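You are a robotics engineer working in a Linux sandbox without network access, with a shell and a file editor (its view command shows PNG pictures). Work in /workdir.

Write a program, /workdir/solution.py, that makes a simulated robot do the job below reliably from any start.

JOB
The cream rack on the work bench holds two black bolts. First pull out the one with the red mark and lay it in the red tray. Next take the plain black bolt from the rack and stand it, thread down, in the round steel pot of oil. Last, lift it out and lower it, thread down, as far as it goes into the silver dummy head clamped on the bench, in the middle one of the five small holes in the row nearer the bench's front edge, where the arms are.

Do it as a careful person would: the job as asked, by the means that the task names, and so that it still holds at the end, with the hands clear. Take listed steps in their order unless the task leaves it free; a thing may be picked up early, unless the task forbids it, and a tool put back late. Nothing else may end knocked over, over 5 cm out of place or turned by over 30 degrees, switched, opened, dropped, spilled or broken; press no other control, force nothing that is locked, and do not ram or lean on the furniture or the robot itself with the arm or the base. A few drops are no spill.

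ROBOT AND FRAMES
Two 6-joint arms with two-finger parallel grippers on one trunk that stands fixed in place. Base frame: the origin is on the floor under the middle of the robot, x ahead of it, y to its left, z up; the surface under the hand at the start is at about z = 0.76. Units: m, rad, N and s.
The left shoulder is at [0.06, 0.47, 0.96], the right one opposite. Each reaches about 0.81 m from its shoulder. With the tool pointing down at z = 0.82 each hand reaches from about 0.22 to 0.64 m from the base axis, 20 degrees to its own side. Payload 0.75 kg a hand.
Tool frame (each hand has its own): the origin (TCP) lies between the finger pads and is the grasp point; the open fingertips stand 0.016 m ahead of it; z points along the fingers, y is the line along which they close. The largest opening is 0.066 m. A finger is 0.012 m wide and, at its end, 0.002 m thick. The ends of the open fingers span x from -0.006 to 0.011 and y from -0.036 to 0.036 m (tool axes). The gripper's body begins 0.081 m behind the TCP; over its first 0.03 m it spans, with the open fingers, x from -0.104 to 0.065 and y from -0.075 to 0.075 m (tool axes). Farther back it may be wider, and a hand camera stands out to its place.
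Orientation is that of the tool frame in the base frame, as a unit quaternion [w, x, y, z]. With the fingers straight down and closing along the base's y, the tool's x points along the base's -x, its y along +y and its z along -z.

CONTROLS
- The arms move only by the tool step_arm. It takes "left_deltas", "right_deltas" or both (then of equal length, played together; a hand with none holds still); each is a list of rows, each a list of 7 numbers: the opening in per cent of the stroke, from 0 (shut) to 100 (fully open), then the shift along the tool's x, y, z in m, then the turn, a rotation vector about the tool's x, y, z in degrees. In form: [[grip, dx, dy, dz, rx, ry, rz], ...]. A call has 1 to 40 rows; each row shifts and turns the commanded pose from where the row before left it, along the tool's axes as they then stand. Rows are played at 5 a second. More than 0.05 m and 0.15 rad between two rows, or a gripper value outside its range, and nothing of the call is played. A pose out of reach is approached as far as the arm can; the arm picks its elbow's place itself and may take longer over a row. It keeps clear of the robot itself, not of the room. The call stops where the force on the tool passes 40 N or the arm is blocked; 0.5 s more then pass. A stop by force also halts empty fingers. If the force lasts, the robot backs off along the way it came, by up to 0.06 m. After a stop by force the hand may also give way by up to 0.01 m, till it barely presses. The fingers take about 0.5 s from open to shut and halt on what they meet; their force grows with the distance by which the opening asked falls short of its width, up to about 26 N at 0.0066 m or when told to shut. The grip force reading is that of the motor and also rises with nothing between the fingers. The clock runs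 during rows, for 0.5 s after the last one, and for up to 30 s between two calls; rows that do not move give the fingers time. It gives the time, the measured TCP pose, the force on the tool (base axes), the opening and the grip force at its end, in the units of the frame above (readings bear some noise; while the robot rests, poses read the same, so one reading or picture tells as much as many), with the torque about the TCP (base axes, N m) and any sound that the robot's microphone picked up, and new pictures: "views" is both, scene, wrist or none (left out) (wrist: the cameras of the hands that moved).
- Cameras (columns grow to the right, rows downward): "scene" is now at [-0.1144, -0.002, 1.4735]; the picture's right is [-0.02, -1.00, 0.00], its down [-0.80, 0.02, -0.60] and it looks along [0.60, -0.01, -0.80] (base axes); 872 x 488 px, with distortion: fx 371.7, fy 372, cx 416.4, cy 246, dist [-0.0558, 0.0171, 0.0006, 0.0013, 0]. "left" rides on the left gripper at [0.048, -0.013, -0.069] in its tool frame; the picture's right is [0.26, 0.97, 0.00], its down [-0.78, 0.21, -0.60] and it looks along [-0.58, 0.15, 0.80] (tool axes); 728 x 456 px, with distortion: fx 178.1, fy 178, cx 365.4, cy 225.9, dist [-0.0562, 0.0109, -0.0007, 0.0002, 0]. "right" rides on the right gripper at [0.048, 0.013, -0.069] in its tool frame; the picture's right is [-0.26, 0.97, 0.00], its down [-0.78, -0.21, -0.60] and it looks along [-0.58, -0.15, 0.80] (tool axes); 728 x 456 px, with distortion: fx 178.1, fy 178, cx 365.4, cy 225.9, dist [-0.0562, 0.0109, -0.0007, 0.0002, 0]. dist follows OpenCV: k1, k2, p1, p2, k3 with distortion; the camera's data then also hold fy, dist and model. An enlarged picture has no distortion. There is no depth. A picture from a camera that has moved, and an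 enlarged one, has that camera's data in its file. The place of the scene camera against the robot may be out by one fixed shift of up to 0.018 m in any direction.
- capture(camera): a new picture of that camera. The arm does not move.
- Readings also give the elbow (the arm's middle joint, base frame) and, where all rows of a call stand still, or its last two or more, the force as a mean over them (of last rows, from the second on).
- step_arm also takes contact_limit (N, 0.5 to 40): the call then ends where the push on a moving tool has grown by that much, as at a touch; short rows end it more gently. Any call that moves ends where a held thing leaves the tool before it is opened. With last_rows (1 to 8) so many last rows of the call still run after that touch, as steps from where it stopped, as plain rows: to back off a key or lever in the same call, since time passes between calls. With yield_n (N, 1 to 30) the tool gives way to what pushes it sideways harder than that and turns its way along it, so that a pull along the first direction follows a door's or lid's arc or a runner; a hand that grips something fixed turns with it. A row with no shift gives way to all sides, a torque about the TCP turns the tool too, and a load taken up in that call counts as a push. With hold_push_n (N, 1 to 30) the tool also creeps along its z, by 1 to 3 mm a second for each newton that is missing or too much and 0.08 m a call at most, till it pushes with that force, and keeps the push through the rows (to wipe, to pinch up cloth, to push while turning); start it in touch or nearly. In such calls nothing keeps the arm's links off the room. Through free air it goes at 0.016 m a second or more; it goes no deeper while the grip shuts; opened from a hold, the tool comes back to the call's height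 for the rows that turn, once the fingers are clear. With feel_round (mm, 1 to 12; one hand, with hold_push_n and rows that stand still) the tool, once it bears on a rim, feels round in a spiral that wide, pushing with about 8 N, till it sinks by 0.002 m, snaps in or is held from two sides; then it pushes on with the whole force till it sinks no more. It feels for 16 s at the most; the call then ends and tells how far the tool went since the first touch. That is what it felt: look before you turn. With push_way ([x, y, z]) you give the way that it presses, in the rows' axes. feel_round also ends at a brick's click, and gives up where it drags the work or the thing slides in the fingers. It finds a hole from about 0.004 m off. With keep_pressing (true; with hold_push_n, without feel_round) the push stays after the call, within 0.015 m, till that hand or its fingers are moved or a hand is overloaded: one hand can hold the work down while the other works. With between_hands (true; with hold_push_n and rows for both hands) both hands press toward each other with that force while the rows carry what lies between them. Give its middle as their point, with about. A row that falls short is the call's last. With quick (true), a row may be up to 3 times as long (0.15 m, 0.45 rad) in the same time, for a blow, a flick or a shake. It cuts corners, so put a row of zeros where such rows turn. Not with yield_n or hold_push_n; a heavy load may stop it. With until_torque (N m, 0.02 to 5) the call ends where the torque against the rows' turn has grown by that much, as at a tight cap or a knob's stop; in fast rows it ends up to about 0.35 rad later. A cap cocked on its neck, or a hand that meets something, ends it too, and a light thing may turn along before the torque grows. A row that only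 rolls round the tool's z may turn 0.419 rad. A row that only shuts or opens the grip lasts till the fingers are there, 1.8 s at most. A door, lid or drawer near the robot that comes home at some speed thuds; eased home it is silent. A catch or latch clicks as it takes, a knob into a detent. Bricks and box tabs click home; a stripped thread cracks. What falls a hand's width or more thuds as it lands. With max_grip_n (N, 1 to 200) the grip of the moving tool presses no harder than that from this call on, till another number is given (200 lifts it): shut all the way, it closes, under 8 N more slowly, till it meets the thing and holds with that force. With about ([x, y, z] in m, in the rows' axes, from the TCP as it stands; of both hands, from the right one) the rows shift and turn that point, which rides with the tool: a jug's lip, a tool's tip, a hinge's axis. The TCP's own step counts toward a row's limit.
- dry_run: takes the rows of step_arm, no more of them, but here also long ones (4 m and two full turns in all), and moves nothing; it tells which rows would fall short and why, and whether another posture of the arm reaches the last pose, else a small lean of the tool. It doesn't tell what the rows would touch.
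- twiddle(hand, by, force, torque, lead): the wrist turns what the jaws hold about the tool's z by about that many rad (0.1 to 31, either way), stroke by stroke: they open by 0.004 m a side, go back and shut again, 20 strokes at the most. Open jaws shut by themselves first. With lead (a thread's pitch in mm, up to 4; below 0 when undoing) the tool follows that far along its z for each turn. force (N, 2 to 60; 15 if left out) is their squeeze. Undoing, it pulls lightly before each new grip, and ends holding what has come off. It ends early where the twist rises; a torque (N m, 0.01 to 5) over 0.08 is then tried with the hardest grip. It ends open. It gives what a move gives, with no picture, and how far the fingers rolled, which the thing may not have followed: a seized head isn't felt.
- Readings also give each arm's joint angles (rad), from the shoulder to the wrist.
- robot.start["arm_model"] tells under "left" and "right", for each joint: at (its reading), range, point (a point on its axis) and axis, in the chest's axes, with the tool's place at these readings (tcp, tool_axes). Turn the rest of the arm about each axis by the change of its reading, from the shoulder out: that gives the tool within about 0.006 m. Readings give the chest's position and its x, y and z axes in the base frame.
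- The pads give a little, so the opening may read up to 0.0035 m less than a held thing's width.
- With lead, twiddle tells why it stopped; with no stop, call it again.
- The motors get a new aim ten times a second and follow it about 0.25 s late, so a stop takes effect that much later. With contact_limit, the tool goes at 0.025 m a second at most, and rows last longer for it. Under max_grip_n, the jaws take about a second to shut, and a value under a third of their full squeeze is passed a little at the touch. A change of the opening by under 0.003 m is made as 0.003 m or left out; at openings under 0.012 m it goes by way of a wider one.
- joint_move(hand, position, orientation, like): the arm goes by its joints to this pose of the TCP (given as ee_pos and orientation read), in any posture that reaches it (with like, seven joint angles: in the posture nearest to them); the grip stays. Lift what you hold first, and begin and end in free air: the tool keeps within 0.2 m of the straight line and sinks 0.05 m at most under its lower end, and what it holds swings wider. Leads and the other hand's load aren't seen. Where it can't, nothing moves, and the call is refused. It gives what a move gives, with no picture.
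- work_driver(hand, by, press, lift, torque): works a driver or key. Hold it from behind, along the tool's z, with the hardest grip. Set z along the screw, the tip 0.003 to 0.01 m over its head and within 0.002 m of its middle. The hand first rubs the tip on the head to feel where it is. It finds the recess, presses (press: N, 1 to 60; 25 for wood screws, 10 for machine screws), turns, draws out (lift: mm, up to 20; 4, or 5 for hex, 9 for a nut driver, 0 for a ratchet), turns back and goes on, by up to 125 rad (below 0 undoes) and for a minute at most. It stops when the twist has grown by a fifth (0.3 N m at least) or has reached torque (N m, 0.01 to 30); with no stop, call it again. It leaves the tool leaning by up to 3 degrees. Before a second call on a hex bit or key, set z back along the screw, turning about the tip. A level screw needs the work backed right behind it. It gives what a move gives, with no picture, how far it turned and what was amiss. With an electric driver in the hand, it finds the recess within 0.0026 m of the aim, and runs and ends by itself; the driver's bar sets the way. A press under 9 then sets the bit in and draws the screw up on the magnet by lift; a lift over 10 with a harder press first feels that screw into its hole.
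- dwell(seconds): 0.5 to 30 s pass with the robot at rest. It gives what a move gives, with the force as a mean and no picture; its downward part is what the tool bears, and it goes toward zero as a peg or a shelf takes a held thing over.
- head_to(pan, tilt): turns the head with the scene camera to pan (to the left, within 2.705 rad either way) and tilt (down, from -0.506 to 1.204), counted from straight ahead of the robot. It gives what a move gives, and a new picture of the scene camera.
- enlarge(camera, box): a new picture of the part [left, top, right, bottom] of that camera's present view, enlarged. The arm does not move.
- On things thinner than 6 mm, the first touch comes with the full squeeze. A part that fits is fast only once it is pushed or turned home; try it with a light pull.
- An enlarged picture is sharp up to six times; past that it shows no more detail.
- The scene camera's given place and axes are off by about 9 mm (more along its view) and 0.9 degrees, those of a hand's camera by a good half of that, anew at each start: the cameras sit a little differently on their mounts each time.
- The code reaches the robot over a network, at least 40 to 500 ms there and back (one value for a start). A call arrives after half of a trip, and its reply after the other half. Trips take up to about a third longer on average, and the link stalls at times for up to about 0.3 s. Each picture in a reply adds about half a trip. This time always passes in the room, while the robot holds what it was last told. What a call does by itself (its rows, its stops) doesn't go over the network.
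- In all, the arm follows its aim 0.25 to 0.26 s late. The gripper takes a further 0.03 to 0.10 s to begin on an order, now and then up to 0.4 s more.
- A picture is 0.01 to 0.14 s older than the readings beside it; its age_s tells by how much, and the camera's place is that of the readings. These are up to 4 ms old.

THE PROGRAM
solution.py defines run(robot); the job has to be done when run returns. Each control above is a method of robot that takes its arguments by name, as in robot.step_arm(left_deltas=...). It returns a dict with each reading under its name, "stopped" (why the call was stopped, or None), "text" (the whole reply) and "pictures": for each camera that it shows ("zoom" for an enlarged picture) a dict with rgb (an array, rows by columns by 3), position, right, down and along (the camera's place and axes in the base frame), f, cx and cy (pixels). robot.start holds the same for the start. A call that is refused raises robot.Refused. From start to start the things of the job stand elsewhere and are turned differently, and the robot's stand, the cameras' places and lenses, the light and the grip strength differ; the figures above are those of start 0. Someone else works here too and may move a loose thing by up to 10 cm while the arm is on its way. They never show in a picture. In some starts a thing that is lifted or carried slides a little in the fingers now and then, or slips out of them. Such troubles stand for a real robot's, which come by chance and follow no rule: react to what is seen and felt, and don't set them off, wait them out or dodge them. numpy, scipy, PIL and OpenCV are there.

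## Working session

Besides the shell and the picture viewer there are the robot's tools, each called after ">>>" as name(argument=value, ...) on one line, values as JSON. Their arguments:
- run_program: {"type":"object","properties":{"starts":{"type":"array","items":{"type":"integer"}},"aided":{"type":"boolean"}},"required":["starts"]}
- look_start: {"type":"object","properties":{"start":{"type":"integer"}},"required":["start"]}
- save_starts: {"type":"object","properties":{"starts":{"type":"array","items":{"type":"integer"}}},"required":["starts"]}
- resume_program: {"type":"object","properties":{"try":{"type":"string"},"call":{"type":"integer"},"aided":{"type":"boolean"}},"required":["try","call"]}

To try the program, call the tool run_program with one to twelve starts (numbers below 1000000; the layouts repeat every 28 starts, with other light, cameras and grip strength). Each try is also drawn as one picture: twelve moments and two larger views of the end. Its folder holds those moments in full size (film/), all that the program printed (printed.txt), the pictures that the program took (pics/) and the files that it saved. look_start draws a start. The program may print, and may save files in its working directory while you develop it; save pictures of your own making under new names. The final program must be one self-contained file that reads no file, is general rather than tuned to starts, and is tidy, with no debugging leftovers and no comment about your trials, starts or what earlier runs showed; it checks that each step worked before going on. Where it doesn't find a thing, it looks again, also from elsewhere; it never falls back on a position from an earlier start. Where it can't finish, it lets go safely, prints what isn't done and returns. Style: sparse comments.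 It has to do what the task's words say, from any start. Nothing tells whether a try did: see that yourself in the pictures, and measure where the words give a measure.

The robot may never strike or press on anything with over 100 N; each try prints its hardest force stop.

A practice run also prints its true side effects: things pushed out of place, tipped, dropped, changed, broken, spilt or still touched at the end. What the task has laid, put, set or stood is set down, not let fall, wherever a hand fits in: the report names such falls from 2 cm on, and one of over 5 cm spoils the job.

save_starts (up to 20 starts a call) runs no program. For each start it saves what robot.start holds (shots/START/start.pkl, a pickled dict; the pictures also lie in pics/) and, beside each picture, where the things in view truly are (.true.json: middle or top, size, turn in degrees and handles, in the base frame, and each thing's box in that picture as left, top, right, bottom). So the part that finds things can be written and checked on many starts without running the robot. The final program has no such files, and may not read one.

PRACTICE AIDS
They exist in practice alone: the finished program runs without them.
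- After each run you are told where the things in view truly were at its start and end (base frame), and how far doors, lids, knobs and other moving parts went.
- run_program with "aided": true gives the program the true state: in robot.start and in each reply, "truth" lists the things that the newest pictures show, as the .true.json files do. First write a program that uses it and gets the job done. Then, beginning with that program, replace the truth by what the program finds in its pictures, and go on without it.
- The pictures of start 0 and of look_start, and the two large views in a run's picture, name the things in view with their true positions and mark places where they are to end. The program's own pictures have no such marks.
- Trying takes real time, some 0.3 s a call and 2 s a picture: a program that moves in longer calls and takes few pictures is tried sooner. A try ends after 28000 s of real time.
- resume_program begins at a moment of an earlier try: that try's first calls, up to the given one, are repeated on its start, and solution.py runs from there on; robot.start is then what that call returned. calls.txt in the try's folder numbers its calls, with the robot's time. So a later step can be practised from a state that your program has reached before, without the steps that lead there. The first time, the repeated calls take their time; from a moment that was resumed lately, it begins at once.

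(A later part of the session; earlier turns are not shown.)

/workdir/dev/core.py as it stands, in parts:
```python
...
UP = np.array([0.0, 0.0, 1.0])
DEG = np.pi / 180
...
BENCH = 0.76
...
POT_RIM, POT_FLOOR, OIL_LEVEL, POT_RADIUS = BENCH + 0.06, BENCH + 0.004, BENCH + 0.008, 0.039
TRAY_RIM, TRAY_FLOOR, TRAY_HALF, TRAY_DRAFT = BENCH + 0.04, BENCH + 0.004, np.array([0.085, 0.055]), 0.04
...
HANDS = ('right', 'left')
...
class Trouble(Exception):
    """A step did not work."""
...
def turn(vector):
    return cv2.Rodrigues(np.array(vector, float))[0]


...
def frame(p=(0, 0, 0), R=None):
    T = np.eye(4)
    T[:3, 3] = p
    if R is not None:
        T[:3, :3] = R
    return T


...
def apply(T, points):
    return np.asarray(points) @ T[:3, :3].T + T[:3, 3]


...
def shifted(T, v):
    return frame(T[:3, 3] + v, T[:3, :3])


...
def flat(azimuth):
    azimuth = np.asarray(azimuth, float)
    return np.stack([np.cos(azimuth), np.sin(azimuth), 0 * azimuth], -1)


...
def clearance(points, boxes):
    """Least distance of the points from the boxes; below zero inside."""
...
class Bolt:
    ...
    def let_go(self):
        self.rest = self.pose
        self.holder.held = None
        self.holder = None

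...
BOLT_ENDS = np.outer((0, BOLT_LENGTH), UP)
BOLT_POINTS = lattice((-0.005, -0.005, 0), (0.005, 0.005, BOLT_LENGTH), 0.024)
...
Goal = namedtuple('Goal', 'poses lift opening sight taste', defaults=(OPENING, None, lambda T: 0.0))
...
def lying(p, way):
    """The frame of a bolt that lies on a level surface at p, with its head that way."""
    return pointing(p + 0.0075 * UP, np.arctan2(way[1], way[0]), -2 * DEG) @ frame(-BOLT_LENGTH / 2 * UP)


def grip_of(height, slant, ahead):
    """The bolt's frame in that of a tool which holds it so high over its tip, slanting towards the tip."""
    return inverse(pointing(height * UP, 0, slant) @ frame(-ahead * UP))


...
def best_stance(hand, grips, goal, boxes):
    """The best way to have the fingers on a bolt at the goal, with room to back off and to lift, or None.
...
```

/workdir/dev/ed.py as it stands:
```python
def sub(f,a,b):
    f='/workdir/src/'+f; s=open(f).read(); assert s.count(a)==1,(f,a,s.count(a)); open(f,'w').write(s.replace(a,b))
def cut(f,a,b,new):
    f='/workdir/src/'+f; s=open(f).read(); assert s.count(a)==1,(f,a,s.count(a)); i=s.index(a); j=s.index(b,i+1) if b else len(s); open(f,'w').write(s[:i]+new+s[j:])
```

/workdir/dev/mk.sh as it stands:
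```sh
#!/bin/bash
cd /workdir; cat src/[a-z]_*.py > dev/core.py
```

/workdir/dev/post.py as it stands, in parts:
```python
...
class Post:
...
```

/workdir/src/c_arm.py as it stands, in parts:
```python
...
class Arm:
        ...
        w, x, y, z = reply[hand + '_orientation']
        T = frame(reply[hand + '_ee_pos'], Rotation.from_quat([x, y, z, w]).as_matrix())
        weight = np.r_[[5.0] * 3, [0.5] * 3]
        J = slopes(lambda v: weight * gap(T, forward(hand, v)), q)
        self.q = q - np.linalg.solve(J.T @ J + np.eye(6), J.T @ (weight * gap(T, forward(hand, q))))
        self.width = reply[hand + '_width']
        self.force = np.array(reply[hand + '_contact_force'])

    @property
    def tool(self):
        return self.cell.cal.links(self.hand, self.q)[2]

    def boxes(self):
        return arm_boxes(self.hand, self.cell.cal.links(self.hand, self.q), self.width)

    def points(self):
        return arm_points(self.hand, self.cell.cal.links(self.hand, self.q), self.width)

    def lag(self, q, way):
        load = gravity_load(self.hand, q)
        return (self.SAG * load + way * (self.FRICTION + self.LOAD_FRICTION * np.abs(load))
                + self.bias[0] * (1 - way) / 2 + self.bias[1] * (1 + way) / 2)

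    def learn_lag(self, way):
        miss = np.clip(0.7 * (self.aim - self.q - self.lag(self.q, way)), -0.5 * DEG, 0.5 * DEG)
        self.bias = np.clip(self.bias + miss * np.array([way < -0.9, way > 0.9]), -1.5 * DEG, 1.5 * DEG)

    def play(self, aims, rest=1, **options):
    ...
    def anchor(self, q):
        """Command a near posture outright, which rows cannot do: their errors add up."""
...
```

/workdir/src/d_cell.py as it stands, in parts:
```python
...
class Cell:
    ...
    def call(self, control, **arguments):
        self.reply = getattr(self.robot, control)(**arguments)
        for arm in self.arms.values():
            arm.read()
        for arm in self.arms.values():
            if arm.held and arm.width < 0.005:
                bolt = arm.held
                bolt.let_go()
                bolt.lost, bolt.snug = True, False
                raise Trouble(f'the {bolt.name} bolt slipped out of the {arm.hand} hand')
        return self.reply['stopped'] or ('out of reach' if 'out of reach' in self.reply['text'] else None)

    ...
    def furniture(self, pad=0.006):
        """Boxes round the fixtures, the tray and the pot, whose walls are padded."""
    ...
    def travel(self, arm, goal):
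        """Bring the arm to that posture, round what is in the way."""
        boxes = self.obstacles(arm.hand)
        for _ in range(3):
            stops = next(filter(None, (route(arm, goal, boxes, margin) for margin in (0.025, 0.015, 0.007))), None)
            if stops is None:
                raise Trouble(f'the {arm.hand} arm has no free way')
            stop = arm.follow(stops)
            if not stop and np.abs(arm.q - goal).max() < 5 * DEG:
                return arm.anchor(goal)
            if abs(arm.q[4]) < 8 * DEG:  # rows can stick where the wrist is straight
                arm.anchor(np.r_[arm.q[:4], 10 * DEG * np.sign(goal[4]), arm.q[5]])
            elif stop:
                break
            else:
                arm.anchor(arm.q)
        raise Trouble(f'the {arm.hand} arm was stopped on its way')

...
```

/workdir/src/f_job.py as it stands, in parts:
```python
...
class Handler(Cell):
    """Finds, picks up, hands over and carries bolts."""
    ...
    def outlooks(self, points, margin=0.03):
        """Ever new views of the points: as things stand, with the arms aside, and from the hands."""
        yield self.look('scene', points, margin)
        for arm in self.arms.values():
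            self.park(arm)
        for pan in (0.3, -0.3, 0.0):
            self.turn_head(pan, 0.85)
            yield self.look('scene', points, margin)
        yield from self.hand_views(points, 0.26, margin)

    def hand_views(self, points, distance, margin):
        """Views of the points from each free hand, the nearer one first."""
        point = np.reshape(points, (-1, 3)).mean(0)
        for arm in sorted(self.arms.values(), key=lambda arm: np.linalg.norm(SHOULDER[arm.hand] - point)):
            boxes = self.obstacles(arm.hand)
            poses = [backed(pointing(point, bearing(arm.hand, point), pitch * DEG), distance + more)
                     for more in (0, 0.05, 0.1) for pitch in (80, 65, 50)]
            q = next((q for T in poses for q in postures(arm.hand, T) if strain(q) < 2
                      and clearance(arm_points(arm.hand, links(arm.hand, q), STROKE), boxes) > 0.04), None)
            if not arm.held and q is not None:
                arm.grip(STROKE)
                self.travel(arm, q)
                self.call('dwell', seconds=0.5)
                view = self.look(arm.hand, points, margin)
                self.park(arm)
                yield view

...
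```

>>> run_program(starts=[18,19,20,21], aided=true)

```text
start 18: the program ran to its end; ended at 359 s after 147 calls; force stops 0; side effects: reject bolt was dropped, not set down; red-marked reject bolt was let fall 20 cm into its place; picture: runs/028_start18/film.png
truly, at the start (base frame, m): red-marked reject bolt middle [0.55, -0.262, 0.837], turned 48.0 degrees; reject tray top [0.367, 0.067, 0.764], turned -71.0 degrees; head bolt middle [0.5, -0.218, 0.837], turned -90.0 degrees; steel oil pot middle [0.353, -0.182, 0.79], turned -35.0 degrees; red parts tray middle [0.367, 0.067, 0.78], turned -71.0 degrees; black run-in button middle [0.515, -0.353, 0.836], slid to -0.0 (shut 0.0, open 0.004); green run-out button middle [0.515, -0.413, 0.836], slid to -0.0 (shut 0.0, open 0.004); dummy head on the bench middle [0.63, 0.083, 0.843], turned -90.0 degrees; bolt rack middle [0.6, -0.24, 0.79], turned -90.0 degrees; probe tool zero button middle [0.518, 0.453, 1.016], slid to -0.0 (shut 0.0, open 0.004); main switch middle [0.655, -0.383, 0.844], turned to 90.0 degrees (shut 0.0, open 90.0); right seat foot middle [0.52, 0.441, 0.89], slid to -0.0 (shut 0.0, open 0.003); probe tool slide switch middle [0.518, 0.497, 1.016], slid to 0.0 (shut 0.0, open 0.012)
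truly, at the end (base frame, m): red-marked reject bolt middle [0.49, -0.014, 0.767], turned -175.0 degrees; reject tray top [0.367, 0.067, 0.764], turned -71.0 degrees; head bolt middle [0.5, -0.218, 0.837], turned -90.0 degrees; steel oil pot middle [0.353, -0.182, 0.79], turned -35.0 degrees; probe tool zero button middle [0.518, 0.453, 1.016], slid to -0.0 (shut 0.0, open 0.004); probe tool slide switch middle [0.518, 0.497, 1.016], slid to 0.0 (shut 0.0, open 0.012); right seat foot middle [0.52, 0.441, 0.89], slid to -0.0 (shut 0.0, open 0.003); multi-probe tool middle [0.531, 0.585, 0.973], turned -90.0 degrees; fifth probe middle [0.52, 0.393, 0.845], slid to -0.0 (shut 0.0, open 0.014); green run-out button middle [0.515, -0.413, 0.836], slid to -0.0 (shut 0.0, open 0.004); fourth probe middle [0.52, 0.489, 0.845], slid to -0.0 (shut 0.0, open 0.014); black run-in button middle [0.515, -0.353, 0.836], slid to -0.0 (shut 0.0, open 0.004); third probe middle [0.52, 0.585, 0.845], slid to -0.0 (shut 0.0, open 0.014); second probe middle [0.52, 0.681, 0.845], slid to -0.0 (shut 0.0, open 0.014); main switch middle [0.655, -0.383, 0.844], turned to 90.0 degrees (shut 0.0, open 90.0)
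truly, parts that move: black run-in button slides from 0 (shut) to 4 (open) mm: -0 at the start, -0 to -0 on the way, -0 at the end; green run-out button slides from 0 (shut) to 4 (open) mm: -0 at the start, -0 to -0 on the way, -0 at the end; probe tool zero button slides from 0 (shut) to 4 (open) mm: -0 at the start, -0 to -0 on the way, -0 at the end; main switch turns from 0 (shut) to 90 (open) degrees: 90 at the start, 90 to 90 on the way, 90 at the end; right seat foot slides from 0 (shut) to 3 (open) mm: -0 at the start, -0 to -0 on the way, -0 at the end; probe tool slide switch slides from 0 (shut) to 12 (open) mm: 0 at the start, 0 to 0 on the way, 0 at the end; fourth probe slides from 0 (shut) to 14 (open) mm: -0 at the start, -0 to -0 on the way, -0 at the end; third probe slides from 0 (shut) to 14 (open) mm: -0 at the start, -0 to -0 on the way, -0 at the end
drop plan ('lay_in_tray', 0.58)
Trouble: the red-marked bolt slipped out of the right hand
Trouble: the right arm was stopped on its way
Trouble: no hand can get at the red-marked bolt
Trouble: no hand can get at the red-marked bolt
Trouble: no hand can get at the red-marked bolt
Trouble: no hand can get at the red-marked bolt
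Trouble: no hand can get at the red-marked bolt
Trouble: no hand can get at the red-marked bolt
Trouble: no hand can get at the red-marked bolt
Trouble: no hand can get at the red-marked bolt
Not done: laying the red-marked bolt in the tray; standing the plain bolt in the oil; lowering the plain bolt into the dummy head; seeing the red-marked bolt still in the tray; seeing the plain bolt still in the dummy head

start 19: the program ran to its end; ended at 431 s after 230 calls; force stops 0; side effects: none; picture: runs/028_start19/film.png
truly, at the start (base frame, m): red-marked reject bolt middle [0.55, -0.312, 0.837], turned 48.0 degrees; reject tray top [0.415, 0.12, 0.764], turned 106.0 degrees; head bolt middle [0.5, -0.268, 0.837], turned -90.0 degrees; steel oil pot middle [0.297, -0.182, 0.79], turned -23.0 degrees; red parts tray middle [0.415, 0.12, 0.78], turned 106.0 degrees; dummy head on the bench middle [0.63, 0.033, 0.843], turned -90.0 degrees; black run-in button middle [0.515, -0.403, 0.836], slid to -0.0 (shut 0.0, open 0.004); right seat foot middle [0.52, 0.391, 0.89], slid to -0.0 (shut 0.0, open 0.003); green run-out button middle [0.515, -0.463, 0.836], slid to -0.0 (shut 0.0, open 0.004); bolt rack middle [0.6, -0.29, 0.79], turned -90.0 degrees; fourth probe middle [0.52, 0.439, 0.845], slid to -0.0 (shut 0.0, open 0.014)
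truly, at the end (base frame, m): red-marked reject bolt middle [0.42, 0.125, 0.771], turned 17.0 degrees; reject tray top [0.415, 0.12, 0.764], turned 106.0 degrees; head bolt middle [0.582, 0.045, 0.843], turned -30.0 degrees; steel oil pot middle [0.297, -0.182, 0.79], turned -23.0 degrees; probe tool zero button middle [0.518, 0.403, 1.016], slid to -0.0 (shut 0.0, open 0.004); probe tool slide switch middle [0.518, 0.447, 1.016], slid to 0.0 (shut 0.0, open 0.012); multi-probe tool middle [0.531, 0.535, 0.973], turned -90.0 degrees; right seat foot middle [0.52, 0.391, 0.89], slid to -0.0 (shut 0.0, open 0.003); fourth probe middle [0.52, 0.439, 0.845], slid to -0.0 (shut 0.0, open 0.014); black run-in button middle [0.515, -0.403, 0.836], slid to -0.0 (shut 0.0, open 0.004); green run-out button middle [0.515, -0.463, 0.836], slid to -0.0 (shut 0.0, open 0.004); third probe middle [0.52, 0.535, 0.845], slid to -0.0 (shut 0.0, open 0.014); second probe middle [0.52, 0.631, 0.845], slid to -0.0 (shut 0.0, open 0.014); main switch middle [0.655, -0.433, 0.844], turned to 90.0 degrees (shut 0.0, open 90.0)
truly, parts that move: black run-in button slides from 0 (shut) to 4 (open) mm: -0 at the start, -0 to -0 on the way, -0 at the end; right seat foot slides from 0 (shut) to 3 (open) mm: -0 at the start, -0 to -0 on the way, -0 at the end; green run-out button slides from 0 (shut) to 4 (open) mm: -0 at the start, -0 to -0 on the way, -0 at the end; fourth probe slides from 0 (shut) to 14 (open) mm: -0 at the start, -0 to -0 on the way, -0 at the end; main switch turns from 0 (shut) to 90 (open) degrees: 90 at the start, 90 to 90 on the way, 90 at the end; third probe slides from 0 (shut) to 14 (open) mm: -0 at the start, -0 to -0 on the way, -0 at the end; second probe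 slides from 0 (shut) to 14 (open) mm: -0 at the start, -0 to -0 on the way, -0 at the end; probe tool zero button slides from 0 (shut) to 4 (open) mm: -0 at the start, -0 to -0 on the way, -0 at the end
drop plan ('lay_in_tray', 0.17)
Trouble: the red-marked bolt slipped out of the right hand
Trouble: the right arm was stopped on its way
Trouble: the red-marked bolt has moved by 0.017 m
Done

start 20: the program ran to its end; ended at 502 s after 245 calls; force stops 1, the hardest at 40 N; side effects: none; picture: runs/028_start20/film.png
truly, at the start (base frame, m): red-marked reject bolt middle [0.55, -0.262, 0.837], turned 48.0 degrees; reject tray top [0.305, 0.054, 0.764], turned -65.0 degrees; head bolt middle [0.5, -0.218, 0.837], turned -90.0 degrees; steel oil pot middle [0.377, -0.156, 0.79], turned -46.0 degrees; red parts tray middle [0.305, 0.054, 0.78], turned -65.0 degrees; dummy head on the bench middle [0.63, 0.083, 0.843], turned -90.0 degrees
truly, at the end (base frame, m): red-marked reject bolt middle [0.302, 0.054, 0.771], turned 3.0 degrees; reject tray top [0.304, 0.054, 0.764], turned -65.0 degrees; head bolt middle [0.583, 0.095, 0.843], turned -35.0 degrees; steel oil pot middle [0.377, -0.156, 0.79], turned -46.0 degrees; probe tool zero button middle [0.518, 0.453, 1.016], slid to -0.0 (shut 0.0, open 0.004); probe tool slide switch middle [0.518, 0.497, 1.016], slid to 0.0 (shut 0.0, open 0.012); right seat foot middle [0.52, 0.441, 0.89], slid to -0.0 (shut 0.0, open 0.003); multi-probe tool middle [0.531, 0.585, 0.973], turned -90.0 degrees; fifth probe middle [0.52, 0.393, 0.845], slid to -0.0 (shut 0.0, open 0.014); green run-out button middle [0.515, -0.412, 0.836], slid to -0.0 (shut 0.0, open 0.004); fourth probe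 middle [0.52, 0.489, 0.845], slid to -0.0 (shut 0.0, open 0.014); black run-in button middle [0.515, -0.352, 0.836], slid to -0.0 (shut 0.0, open 0.004); third probe middle [0.52, 0.585, 0.845], slid to -0.0 (shut 0.0, open 0.014); second probe middle [0.52, 0.681, 0.845], slid to -0.0 (shut 0.0, open 0.014); main switch middle [0.655, -0.382, 0.844], turned to 90.0 degrees (shut 0.0, open 90.0)
truly, parts that move: green run-out button slides from 0 (shut) to 4 (open) mm: -0 at the start, -0 to -0 on the way, -0 at the end; black run-in button slides from 0 (shut) to 4 (open) mm: -0 at the start, -0 to -0 on the way, -0 at the end; main switch turns from 0 (shut) to 90 (open) degrees: 90 at the start, 90 to 90 on the way, 90 at the end; right seat foot slides from 0 (shut) to 3 (open) mm: -0 at the start, -0 to -0 on the way, -0 at the end; fourth probe slides from 0 (shut) to 14 (open) mm: -0 at the start, -0 to -0 on the way, -0 at the end; third probe slides from 0 (shut) to 14 (open) mm: -0 at the start, -0 to -0 on the way, -0 at the end; second probe slides from 0 (shut) to 14 (open) mm: -0 at the start, -0 to -0 on the way, -0 at the end; probe tool zero button slides from 0 (shut) to 4 (open) mm: -0 at the start, -0 to -0 on the way, -0 at the end
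drop plan ('lay_in_tray', 0.66)
Trouble: the red-marked bolt slipped out of the right hand
Trouble: the right arm was stopped on its way
Trouble: no hand can get at the red-marked bolt
Trouble: no hand can get at the red-marked bolt
Trouble: no hand can get at the red-marked bolt
Trouble: no hand can get at the red-marked bolt
Done

start 21: the program ran to its end; ended at 360 s after 166 calls; force stops 0; side effects: reject bolt was dropped, not set down; red-marked reject bolt was let fall 17 cm into its place; picture: runs/028_start21/film.png
truly, at the start (base frame, m): red-marked reject bolt middle [0.55, -0.312, 0.837], turned 48.0 degrees; reject tray top [0.388, 0.104, 0.764], turned -110.0 degrees; head bolt middle [0.5, -0.268, 0.837], turned -90.0 degrees; steel oil pot middle [0.325, -0.186, 0.79], turned 145.0 degrees; black run-in button middle [0.515, -0.402, 0.836], slid to -0.0 (shut 0.0, open 0.004); red parts tray middle [0.388, 0.104, 0.78], turned -110.0 degrees; green run-out button middle [0.515, -0.462, 0.836], slid to -0.0 (shut 0.0, open 0.004); bolt rack middle [0.6, -0.29, 0.79], turned -90.0 degrees; dummy head on the bench middle [0.63, 0.033, 0.843], turned -90.0 degrees; main switch middle [0.655, -0.432, 0.844], turned to 90.0 degrees (shut 0.0, open 90.0); probe tool zero button middle [0.518, 0.403, 1.016], slid to -0.0 (shut 0.0, open 0.004); red emergency stop button middle [0.75, -0.432, 0.857], slid to 0.0 (shut 0.0, open 0.008); probe tool slide switch middle [0.518, 0.447, 1.016], slid to 0.0 (shut 0.0, open 0.012)
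truly, at the end (base frame, m): red-marked reject bolt middle [0.466, -0.015, 0.767], turned -136.0 degrees; reject tray top [0.388, 0.104, 0.764], turned -111.0 degrees; head bolt middle [0.5, -0.268, 0.837], turned -90.0 degrees; steel oil pot middle [0.325, -0.186, 0.79], turned 145.0 degrees; probe tool zero button middle [0.518, 0.403, 1.016], slid to -0.0 (shut 0.0, open 0.004); probe tool slide switch middle [0.518, 0.447, 1.016], slid to 0.0 (shut 0.0, open 0.012); multi-probe tool middle [0.531, 0.535, 0.973], turned -90.0 degrees; fourth probe middle [0.52, 0.439, 0.845], slid to -0.0 (shut 0.0, open 0.014); black run-in button middle [0.515, -0.402, 0.836], slid to -0.0 (shut 0.0, open 0.004); green run-out button middle [0.515, -0.462, 0.836], slid to -0.0 (shut 0.0, open 0.004); third probe middle [0.52, 0.535, 0.845], slid to -0.0 (shut 0.0, open 0.014); second probe middle [0.52, 0.631, 0.845], slid to -0.0 (shut 0.0, open 0.014); main switch middle [0.655, -0.432, 0.844], turned to 90.0 degrees (shut 0.0, open 90.0)
truly, parts that move: black run-in button slides from 0 (shut) to 4 (open) mm: -0 at the start, -0 to -0 on the way, -0 at the end; green run-out button slides from 0 (shut) to 4 (open) mm: -0 at the start, -0 to -0 on the way, -0 at the end; main switch turns from 0 (shut) to 90 (open) degrees: 90 at the start, 90 to 90 on the way, 90 at the end; probe tool zero button slides from 0 (shut) to 4 (open) mm: -0 at the start, -0 to -0 on the way, -0 at the end; red emergency stop button slides from 0 (shut) to 8 (open) mm: 0 at the start, 0 to 0 on the way, 0 at the end; probe tool slide switch slides from 0 (shut) to 12 (open) mm: 0 at the start, 0 to 0 on the way, 0 at the end; fourth probe slides from 0 (shut) to 14 (open) mm: -0 at the start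, -0 to -0 on the way, -0 at the end; third probe slides from 0 (shut) to 14 (open) mm: -0 at the start, -0 to -0 on the way, -0 at the end
drop plan ('lay_in_tray', 0.93)
Trouble: the red-marked bolt slipped out of the right hand
Trouble: the right arm was stopped on its way
Trouble: the left hand does not get to the red-marked bolt
Trouble: no hand can get at the red-marked bolt
Trouble: no hand can get at the red-marked bolt
Trouble: no hand can get at the red-marked bolt
Trouble: no hand can get at the red-marked bolt
Trouble: no hand can get at the red-marked bolt
Trouble: no hand can get at the red-marked bolt
Trouble: no hand can get at the red-marked bolt
Not done: laying the red-marked bolt in the tray; standing the plain bolt in the oil; lowering the plain bolt into the dummy head; seeing the red-marked bolt still in the tray; seeing the plain bolt still in the dummy head
```

```bash
cd /workdir && for s in 18 19 20 21; do echo "--- $s"; sed -n '/DROP/,$p' runs/028_start$s/log.txt | grep -v 'found\|travel\|measure True.*plain' | cut -c1-190 | head -32; done
```

```text
--- 18
DROP at call 85 right_deltas 23 40
TROUBLE the red-marked bolt slipped out of the right hand
TROUBLE the right arm was stopped on its way
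#88   grip right 0.028 -> 0.028
#95 == search red-marked centre [381.3  50.  901.2] tilt 85.4
  fit_fallen ['scene'] [15.1 34.8] [[495.0, -84.0, 765.0], [478.0, 57.0, 765.0]]
#99   grip right 0.066 -> 0.0659
  fit_fallen ['scene', 'right'] [31.9 66.1] [[494.0, -84.0, 764.0], [482.0, 57.0, 771.0]]
#105 searched red-marked centre [488.4 -13.4 767.9] tilt 87.3 truth(#103) [490. -14. 767.] tilt 88
#105 == lay_in_tray t 223.0
#105 == pick_up t 223.0
TROUBLE no hand can get at the red-marked bolt
#111 measure True [12.5 25. ] red-marked centre [488.1 -13.4 767.9] tilt 87.3 truth(#111) [490. -14. 767.] tilt 88
#111 == lay_in_tray t 243.1
#111 == pick_up t 243.1
TROUBLE no hand can get at the red-marked bolt
#117 measure True [12.6 25. ] red-marked centre [488.2 -13.3 767.9] tilt 87.2 truth(#117) [490. -14. 767.] tilt 88
#117 == lay_in_tray t 262.6
#117 == pick_up t 262.6
TROUBLE no hand can get at the red-marked bolt
#123 measure True [12.5 25. ] red-marked centre [488.1 -13.2 768. ] tilt 87.1 truth(#123) [490. -14. 767.] tilt 88
#123 == lay_in_tray t 281.1
#123 == pick_up t 281.1
TROUBLE no hand can get at the red-marked bolt
#129 measure True [12.4 25. ] red-marked centre [488.  -13.2 768.1] tilt 87.1 truth(#129) [490. -14. 767.] tilt 88
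#129 == lay_in_tray t 300.3
#129 == pick_up t 300.3
TROUBLE no hand can get at the red-marked bolt
#135 measure True [12.5 25. ] red-marked centre [487.9 -13.1 768.2] tilt 87.2 truth(#135) [490. -14. 767.] tilt 88
#135 == lay_in_tray t 319.2
#135 == pick_up t 319.2
TROUBLE no hand can get at the red-marked bolt
--- 19
DROP at call 85 right_deltas 6 40
TROUBLE the red-marked bolt slipped out of the right hand
TROUBLE the right arm was stopped on its way
#93 == search red-marked centre [429.  111.2 888.8] tilt 83.3
  fit_fallen ['scene'] [ 9.4 32.3] None
  fit_fallen ['scene'] [19.4 33.4] [[548.0, -311.0, 824.0], [585.0, -347.0, 957.0]]
#98   grip right 0.066 -> 0.066
  fit_fallen ['scene', 'right'] [28.8 56. ] [[550.0, -313.0, 820.0], [590.0, -349.0, 952.0]]
#104 searched red-marked centre [ 570.  -330.6  886.2] tilt 22.3 truth(#102) [ 564. -326.  872.] tilt 19
#104 == lay_in_tray t 192.1
#104 == pick_up t 192.1
#104 seize right cost 5.3 h 110.3 slant 35.0 az 44.9 [  3.  21. 104.  68.  34. -67.]
#105   grip right 0.028 -> 0.028
#110 measure True [28. 42.] red-marked centre [ 566.7 -327.4  870.9] tilt 18.8 truth(#110) [ 564. -326.  872.] tilt 19
TROUBLE the red-marked bolt has moved by 0.017 m
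#119 measure True [14.2 21. ] red-marked centre [ 567.1 -327.7  870.9] tilt 18.8 truth(#119) [ 564. -326.  872.] tilt 19
#119 == lay_in_tray t 222.5
#119 == pick_up t 222.5
#119 seize right cost 5.4 h 110.3 slant 35.0 az -54.7 [ 28.  35.  75. -39.  70.  93.]
#120   grip right 0.028 -> 0.028
#125 measure True [21.7 35. ] red-marked centre [ 568.1 -328.2  870.9] tilt 18.6 truth(#125) [ 564. -326.  872.] tilt 19
#126    ease right [ 560.3 -315.8  942.1] miss [-0.8 -0.4  0.8] [0.2 0.2 0.2]  F [4. 3. 6.] 
#127    glide right [ 574.  -334.8  908.6] miss [-0.9 -0.  -0.6] [-0.2  0.3 -0.2]  F [4. 2. 6.] 
#128   grip right 0 -> 0.009
#128 seized red-marked centre [ 567.8 -328.5  870.9] tilt 18.6 grip h 108.8 slant 34.5 ahead 1.8 y 0.0
#129    glide right [ 578.5 -340.3  951.3] miss [-1.1  0.2 -0.5] [0.1 0.1 0.2] tip miss [-1.3  0.3 -0.4] F [-2.  0. -9.] 
#134 measure True [19.2 35. ] red-marked centre [422.6 119.5 833. ] tilt 83.5 grip h 107.4 slant 35.1 ahead 1.1 y 1.3 truth(#134) [416. 121. 833.] tilt 84
#136    ease right [428.9  85.7 827.3] miss [-0.2 -1.2 -2. ] [-0.4  0.2 -0.2] tip miss [ 0.1 -1.2 -2.6] F [ 0. -0.  4.] 
#137    glide right [428.6  86.1 786.7] miss [-0.5 -0.8 -2.6] [-0.1  0.1 -0.1] tip miss [-0.3 -0.8 -2.7] F [-14. -18.   4.] 
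#138   grip right 0.018 -> 0.018
#139    glide right [421.9  58.5 829.8] miss [-0.1 -0.3  1.8] [0.2 0.  0.2]  F [ 9. 13. -6.] 
#140    glide right [424.   58.2 870.2] miss [ 2.1 -0.3  0.3] [ 0.1 -0.2 -0.5]  F [-1. -4. -8.] 
--- 20
DROP at call 85 right_deltas 26 40
TROUBLE the red-marked bolt slipped out of the right hand
STOP #86 step_arm stopped in row 6 (right hand): the force on the tool passed its limit at 40 N (the readings are from after the stop); the commanded pose is now the measured one
TROUBLE the right arm was stopped on its way
#94 == search red-marked centre [310.5  48.4 885.1] tilt 84.4
  fit_fallen ['scene'] [14.7 26.5] [[385.0, -62.0, 765.0], [410.0, 78.0, 769.0]]
#98   grip left 0.066 -> 0.066
  fit_fallen ['scene', 'left'] [32.9 60.6] [[386.0, -61.0, 764.0], [411.0, 79.0, 767.0]]
#104 searched red-marked centre [398.8   9.  765.3] tilt 88.6 truth(#102) [400.  12. 767.] tilt 88
#104 == lay_in_tray t 206.0
#104 == pick_up t 206.0
TROUBLE no hand can get at the red-marked bolt
#110 measure True [11.4 20. ] red-marked centre [398.9   8.9 765.2] tilt 88.5 truth(#110) [400.  12. 767.] tilt 88
#110 == lay_in_tray t 226.8
#110 == pick_up t 226.8
TROUBLE no hand can get at the red-marked bolt
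#116 measure True [11.3 20. ] red-marked centre [398.8   8.9 765.4] tilt 88.4 truth(#116) [400.  12. 767.] tilt 88
#116 == lay_in_tray t 244.9
#116 == pick_up t 244.9
TROUBLE no hand can get at the red-marked bolt
#122 measure True [11.3 20. ] red-marked centre [398.7   8.8 765.5] tilt 88.4 truth(#122) [400.  12. 767.] tilt 88
#122 == lay_in_tray t 261.8
#122 == pick_up t 261.8
TROUBLE no hand can get at the red-marked bolt
#128 measure True [11.4 20. ] red-marked centre [398.6   8.8 765.6] tilt 88.4 truth(#128) [400.  12. 767.] tilt 88
#128 == lay_in_tray t 279.4
#128 == pick_up t 279.4
#128 seize left cost 10.4 h 115.5 slant 30.0 az -100.3 [-42.  44.  84. -37.  43. -96.]
#129   grip left 0.028 -> 0.0281
#134 measure True [20.6 45. ] red-marked centre [399.3   8.8 764.6] tilt 90.5 truth(#134) [400.  12. 767.] tilt 88
#135    ease left [413.1  71.8 809.8] miss [ 0.5 -0.6  1.6] [-0.1 -0.3 -0.1]  F [-15.  12.   5.] 
#136    glide left [407.9  53.3 775.5] miss [-0.5  0.8  1.8] [-0.1  0.2  0.1]  F [-13.  13.   7.] 
--- 21
DROP at call 85 right_deltas 36 40
TROUBLE the red-marked bolt slipped out of the right hand
TROUBLE the right arm was stopped on its way
#88   grip right 0.028 -> 0.0281
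#94 == search red-marked centre [435.5  31.2 916.2] tilt 83.2
  fit_fallen ['scene'] [11.8 26.1] [[499.0, -78.0, 765.0], [419.0, 39.0, 765.0]]
#98   grip right 0.066 -> 0.066
  fit_fallen ['scene', 'right'] [26.8 61.3] [[494.0, -72.0, 774.0], [416.0, 47.0, 771.0]]
#104 searched red-marked centre [455.2 -12.5 772.6] tilt 91.4 truth(#102) [466. -15. 767.] tilt 88
#104 == lay_in_tray t 198.0
#104 == pick_up t 198.0
#104 seize left cost 13.1 h 68.6 slant 25.0 az -76.5 [ -46.   53.   64.  -22.   40. -158.]
#105   grip left 0.028 -> 0.0281
#111 measure True [19.3 43. ] red-marked centre [458.6 -14.5 762.8] tilt 89.0 truth(#111) [466. -15. 767.] tilt 88
#112    ease left [459.8   0.8 811.8] miss [ 1.8 -0.5  3.2] [-0.2 -0.4  0. ]  F [-15.  16.   4.] 
#113    glide left [463.9 -16.3 779. ] miss [ 2.5 -0.6  6.4] [-0.4 -0.6  0.4]  F [-17.  20.  10.] 
#114    glide left [457.7   0.9 811.3] miss [-0.3 -0.5  2.7] [-0.1  0.   0.1]  F [ 16. -20.  -8.] 
#115    ease left [456.4  -0.7 806.9] miss [-1.7 -2.1 -1.7] [ 0.1 -0.1 -0. ]  F [-15.  16.   2.] 
#116    glide left [462.9 -13.7 779.1] miss [1.5 2.1 6.5] [-0.1 -0.1  0.3]  F [-18.  22.  13.] 
#117    glide left [457.5   1.5 808.4] miss [-0.5  0.1 -0.2] [-0.2  0.2 -0.1]  F [ 17. -19.  -8.] 
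#118    ease left [456.6   1.2 802. ] miss [-1.4 -0.2 -6.6] [ 0.2  0.7 -0.4]  F [-14.  17.   4.] 
#119    glide left [464.6 -14.6 779.1] miss [3.1 1.1 6.5] [-0.1 -0.4  0. ]  F [-18.  22.  13.] 
#120    glide left [457.7   1.8 808.6] miss [-0.4  0.4  0. ] [-0.  -0.1 -0.1]  F [ 17. -20.  -8.] 
TROUBLE the left hand does not get to the red-marked bolt
#121    glide left [453.7  22.4 852.5] miss [ 0.3 -0.8 -1.1] [-0.1 -0.  -0.2]  F [ 15. -16.  -6.] 
#130 measure True [ 7.8 20. ] red-marked centre [458.3 -14.9 763.5] tilt 89.5 truth(#130) [466. -15. 767.] tilt 88
#130 == lay_in_tray t 260.8
#130 == pick_up t 260.8
TROUBLE no hand can get at the red-marked bolt
#136 measure True [ 8. 20.] red-marked centre [458.2 -15.1 763.8] tilt 89.6 truth(#136) [466. -15. 767.] tilt 88
#136 == lay_in_tray t 277.1
#136 == pick_up t 277.1
```

```bash
cd /workdir && grep 'enlarge\|capture' runs/028_start18/calls.txt | sed -n '24,34p' | tr '\n' ';'; echo; grep 'enlarge\|capture' runs/028_start21/calls.txt | sed -n '24,40p' | tr '\n' ';'
```

```text
93 200.2 s enlarge;95 202.4 s enlarge;97 205.0 s enlarge;98 208.0 s enlarge;103 217.2 s enlarge;106 233.5 s enlarge;107 239.0 s enlarge;109 241.1 s enlarge;111 243.4 s enlarge;112 252.6 s enlarge;113 258.4 s enlarge;
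92 175.7 s enlarge;94 177.4 s enlarge;96 179.3 s enlarge;97 181.4 s enlarge;102 191.1 s enlarge;110 222.9 s enlarge;111 223.2 s enlarge;125 253.2 s enlarge;126 257.5 s enlarge;128 259.1 s enlarge;130 260.9 s enlarge;131 269.5 s enlarge;132 273.8 s enlarge;134 275.4 s enlarge;136 277.2 s enlarge;137 285.8 s enlarge;138 290.4 s enlarge;
```

```bash
cd /workdir/dev && python3 - <<'F'
from ed import *
cut('d_cell.py','''        for arm in self.arms.values():
            if arm.held and arm.width < 0.005:''',"        return self.reply['stopped']",'')
sub('c_arm.py','''            if stop:
                self.aim = self.q + self.lag(self.q, np.zeros(6))
                self.anchor(self.q)
                return stop
''','''            if stop or self.slipped:
                self.aim = self.q + self.lag(self.q, np.zeros(6))
                self.anchor(self.q)
                self.check_load()
                return stop
''')
sub('c_arm.py','''    def boxes(self):''','''    @property
    def slipped(self):
        return self.held is not None and self.width < 0.005

    def check_load(self):
        if self.slipped:
            bolt = self.held
            bolt.let_go()
            bolt.lost = True
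            raise Trouble(f'the {bolt.name} bolt slipped out of the {self.hand} hand')

    def boxes(self):''')
sub('f_job.py','''        self.call('dwell', seconds=0.5)
        return [self.screened''','''        self.call('dwell', seconds=0.5)
        if bolt.holder:
            bolt.holder.check_load()
        return [self.screened''')
F
cd .. && bash dev/mk.sh && cat > tmp/t_reach.py <<'F'
import sys; sys.path[:0]=['/workdir/dev','/workdir/tmp']
from post import *
from multiprocessing import Pool
p=Post('028_start21'); j=p.job; j.cal.x[8:]=0; j.cal.x[:2]=0.63,0.045; j.cal.x[4:6]=0.6,-0.29
j.tray=frame((0.388,0.104,TRAY_RIM),turn(-110*DEG*UP)); j.pot=frame((0.325,-0.186,POT_RIM)); j.bolts={}
boxes=j.furniture(); r=np.random.default_rng(0); poses=[]
while len(poses)<120:
    T=lying(np.array([r.uniform(0.24,0.52),r.uniform(-0.35,0.3),BENCH]),flat(r.uniform(0,7)))
    P=apply(T,BOLT_POINTS)
    if clearance(P,j.furniture(0)[1:])>0 and np.linalg.norm(P[:,:2]-j.pot[:2,3],axis=1).min()>0.04: poses.append(T)
G=lambda l:[(0,grip_of(h,s*DEG,a)) for h,s,a in l]
sets={'now':(Handler.GRIPS,0.028,0),
 'b':(G([(0.064,25,.012),(0.085,15,.012),(0.11,30,.012)]),0.02,0.002),
 'c':(G([(h,s,.012) for h in (0.05,0.08,0.115) for s in (30,10)]),0.02,0.002),
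 'd':(G([(h,s,.012) for h in (0.05,0.08,0.115) for s in (30,0,-25,-45)]),0.02,0.002),
 'e':(G([(h,s,.013) for h in (0.03,0.08,0.115) for s in (30,0,-25,-45)]),0.018,0.004)}
def one(T):
    out=[]
    for g,op,low in sets.values():
        bx=[(shifted(boxes[0][0],-low*UP),boxes[0][1])]+boxes[1:]
        out.append(any(best_stance(h,g,Goal([(0,T)],0.08*UP,op),bx) for h in HANDS))
    return out
if __name__=='__main__':
    R=np.array(Pool(2).map(one,poses)); print(dict(zip(sets,R.mean(0))))
    im=np.full((500,900,3),255,np.uint8); px=lambda q:(int(450-q[1]*1100),int(780-q[0]*1100))
    for T,h in boxes[1:]: cv2.polylines(im,[np.array([px(apply(T,h*[a,b,0])) for a,b in((1,1),(1,-1),(-1,-1),(-1,1))])],True,(150,150,150))
    for T,o in zip(poses,R):
        col=(0,160,0) if o[1] else (0,0,255) if o[2] else (255,160,0) if o[3] else (200,0,200) if o[4] else (255,0,0)
        a,b=apply(T,BOLT_ENDS); cv2.line(im,px(a),px(b),col,1); cv2.circle(im,px(b),4,col,-1)
    cv2.imwrite('tmp/m.png',im[...,::-1])
F
time python3 tmp/t_reach.py
```

```text
{'now': np.float64(0.5333333333333333), 'b': np.float64(0.7666666666666667), 'c': np.float64(0.9), 'd': np.float64(0.9583333333333334), 'e': np.float64(0.9833333333333333)}
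real	1m31.139s
user	2m56.712s
sys	0m0.220s
```

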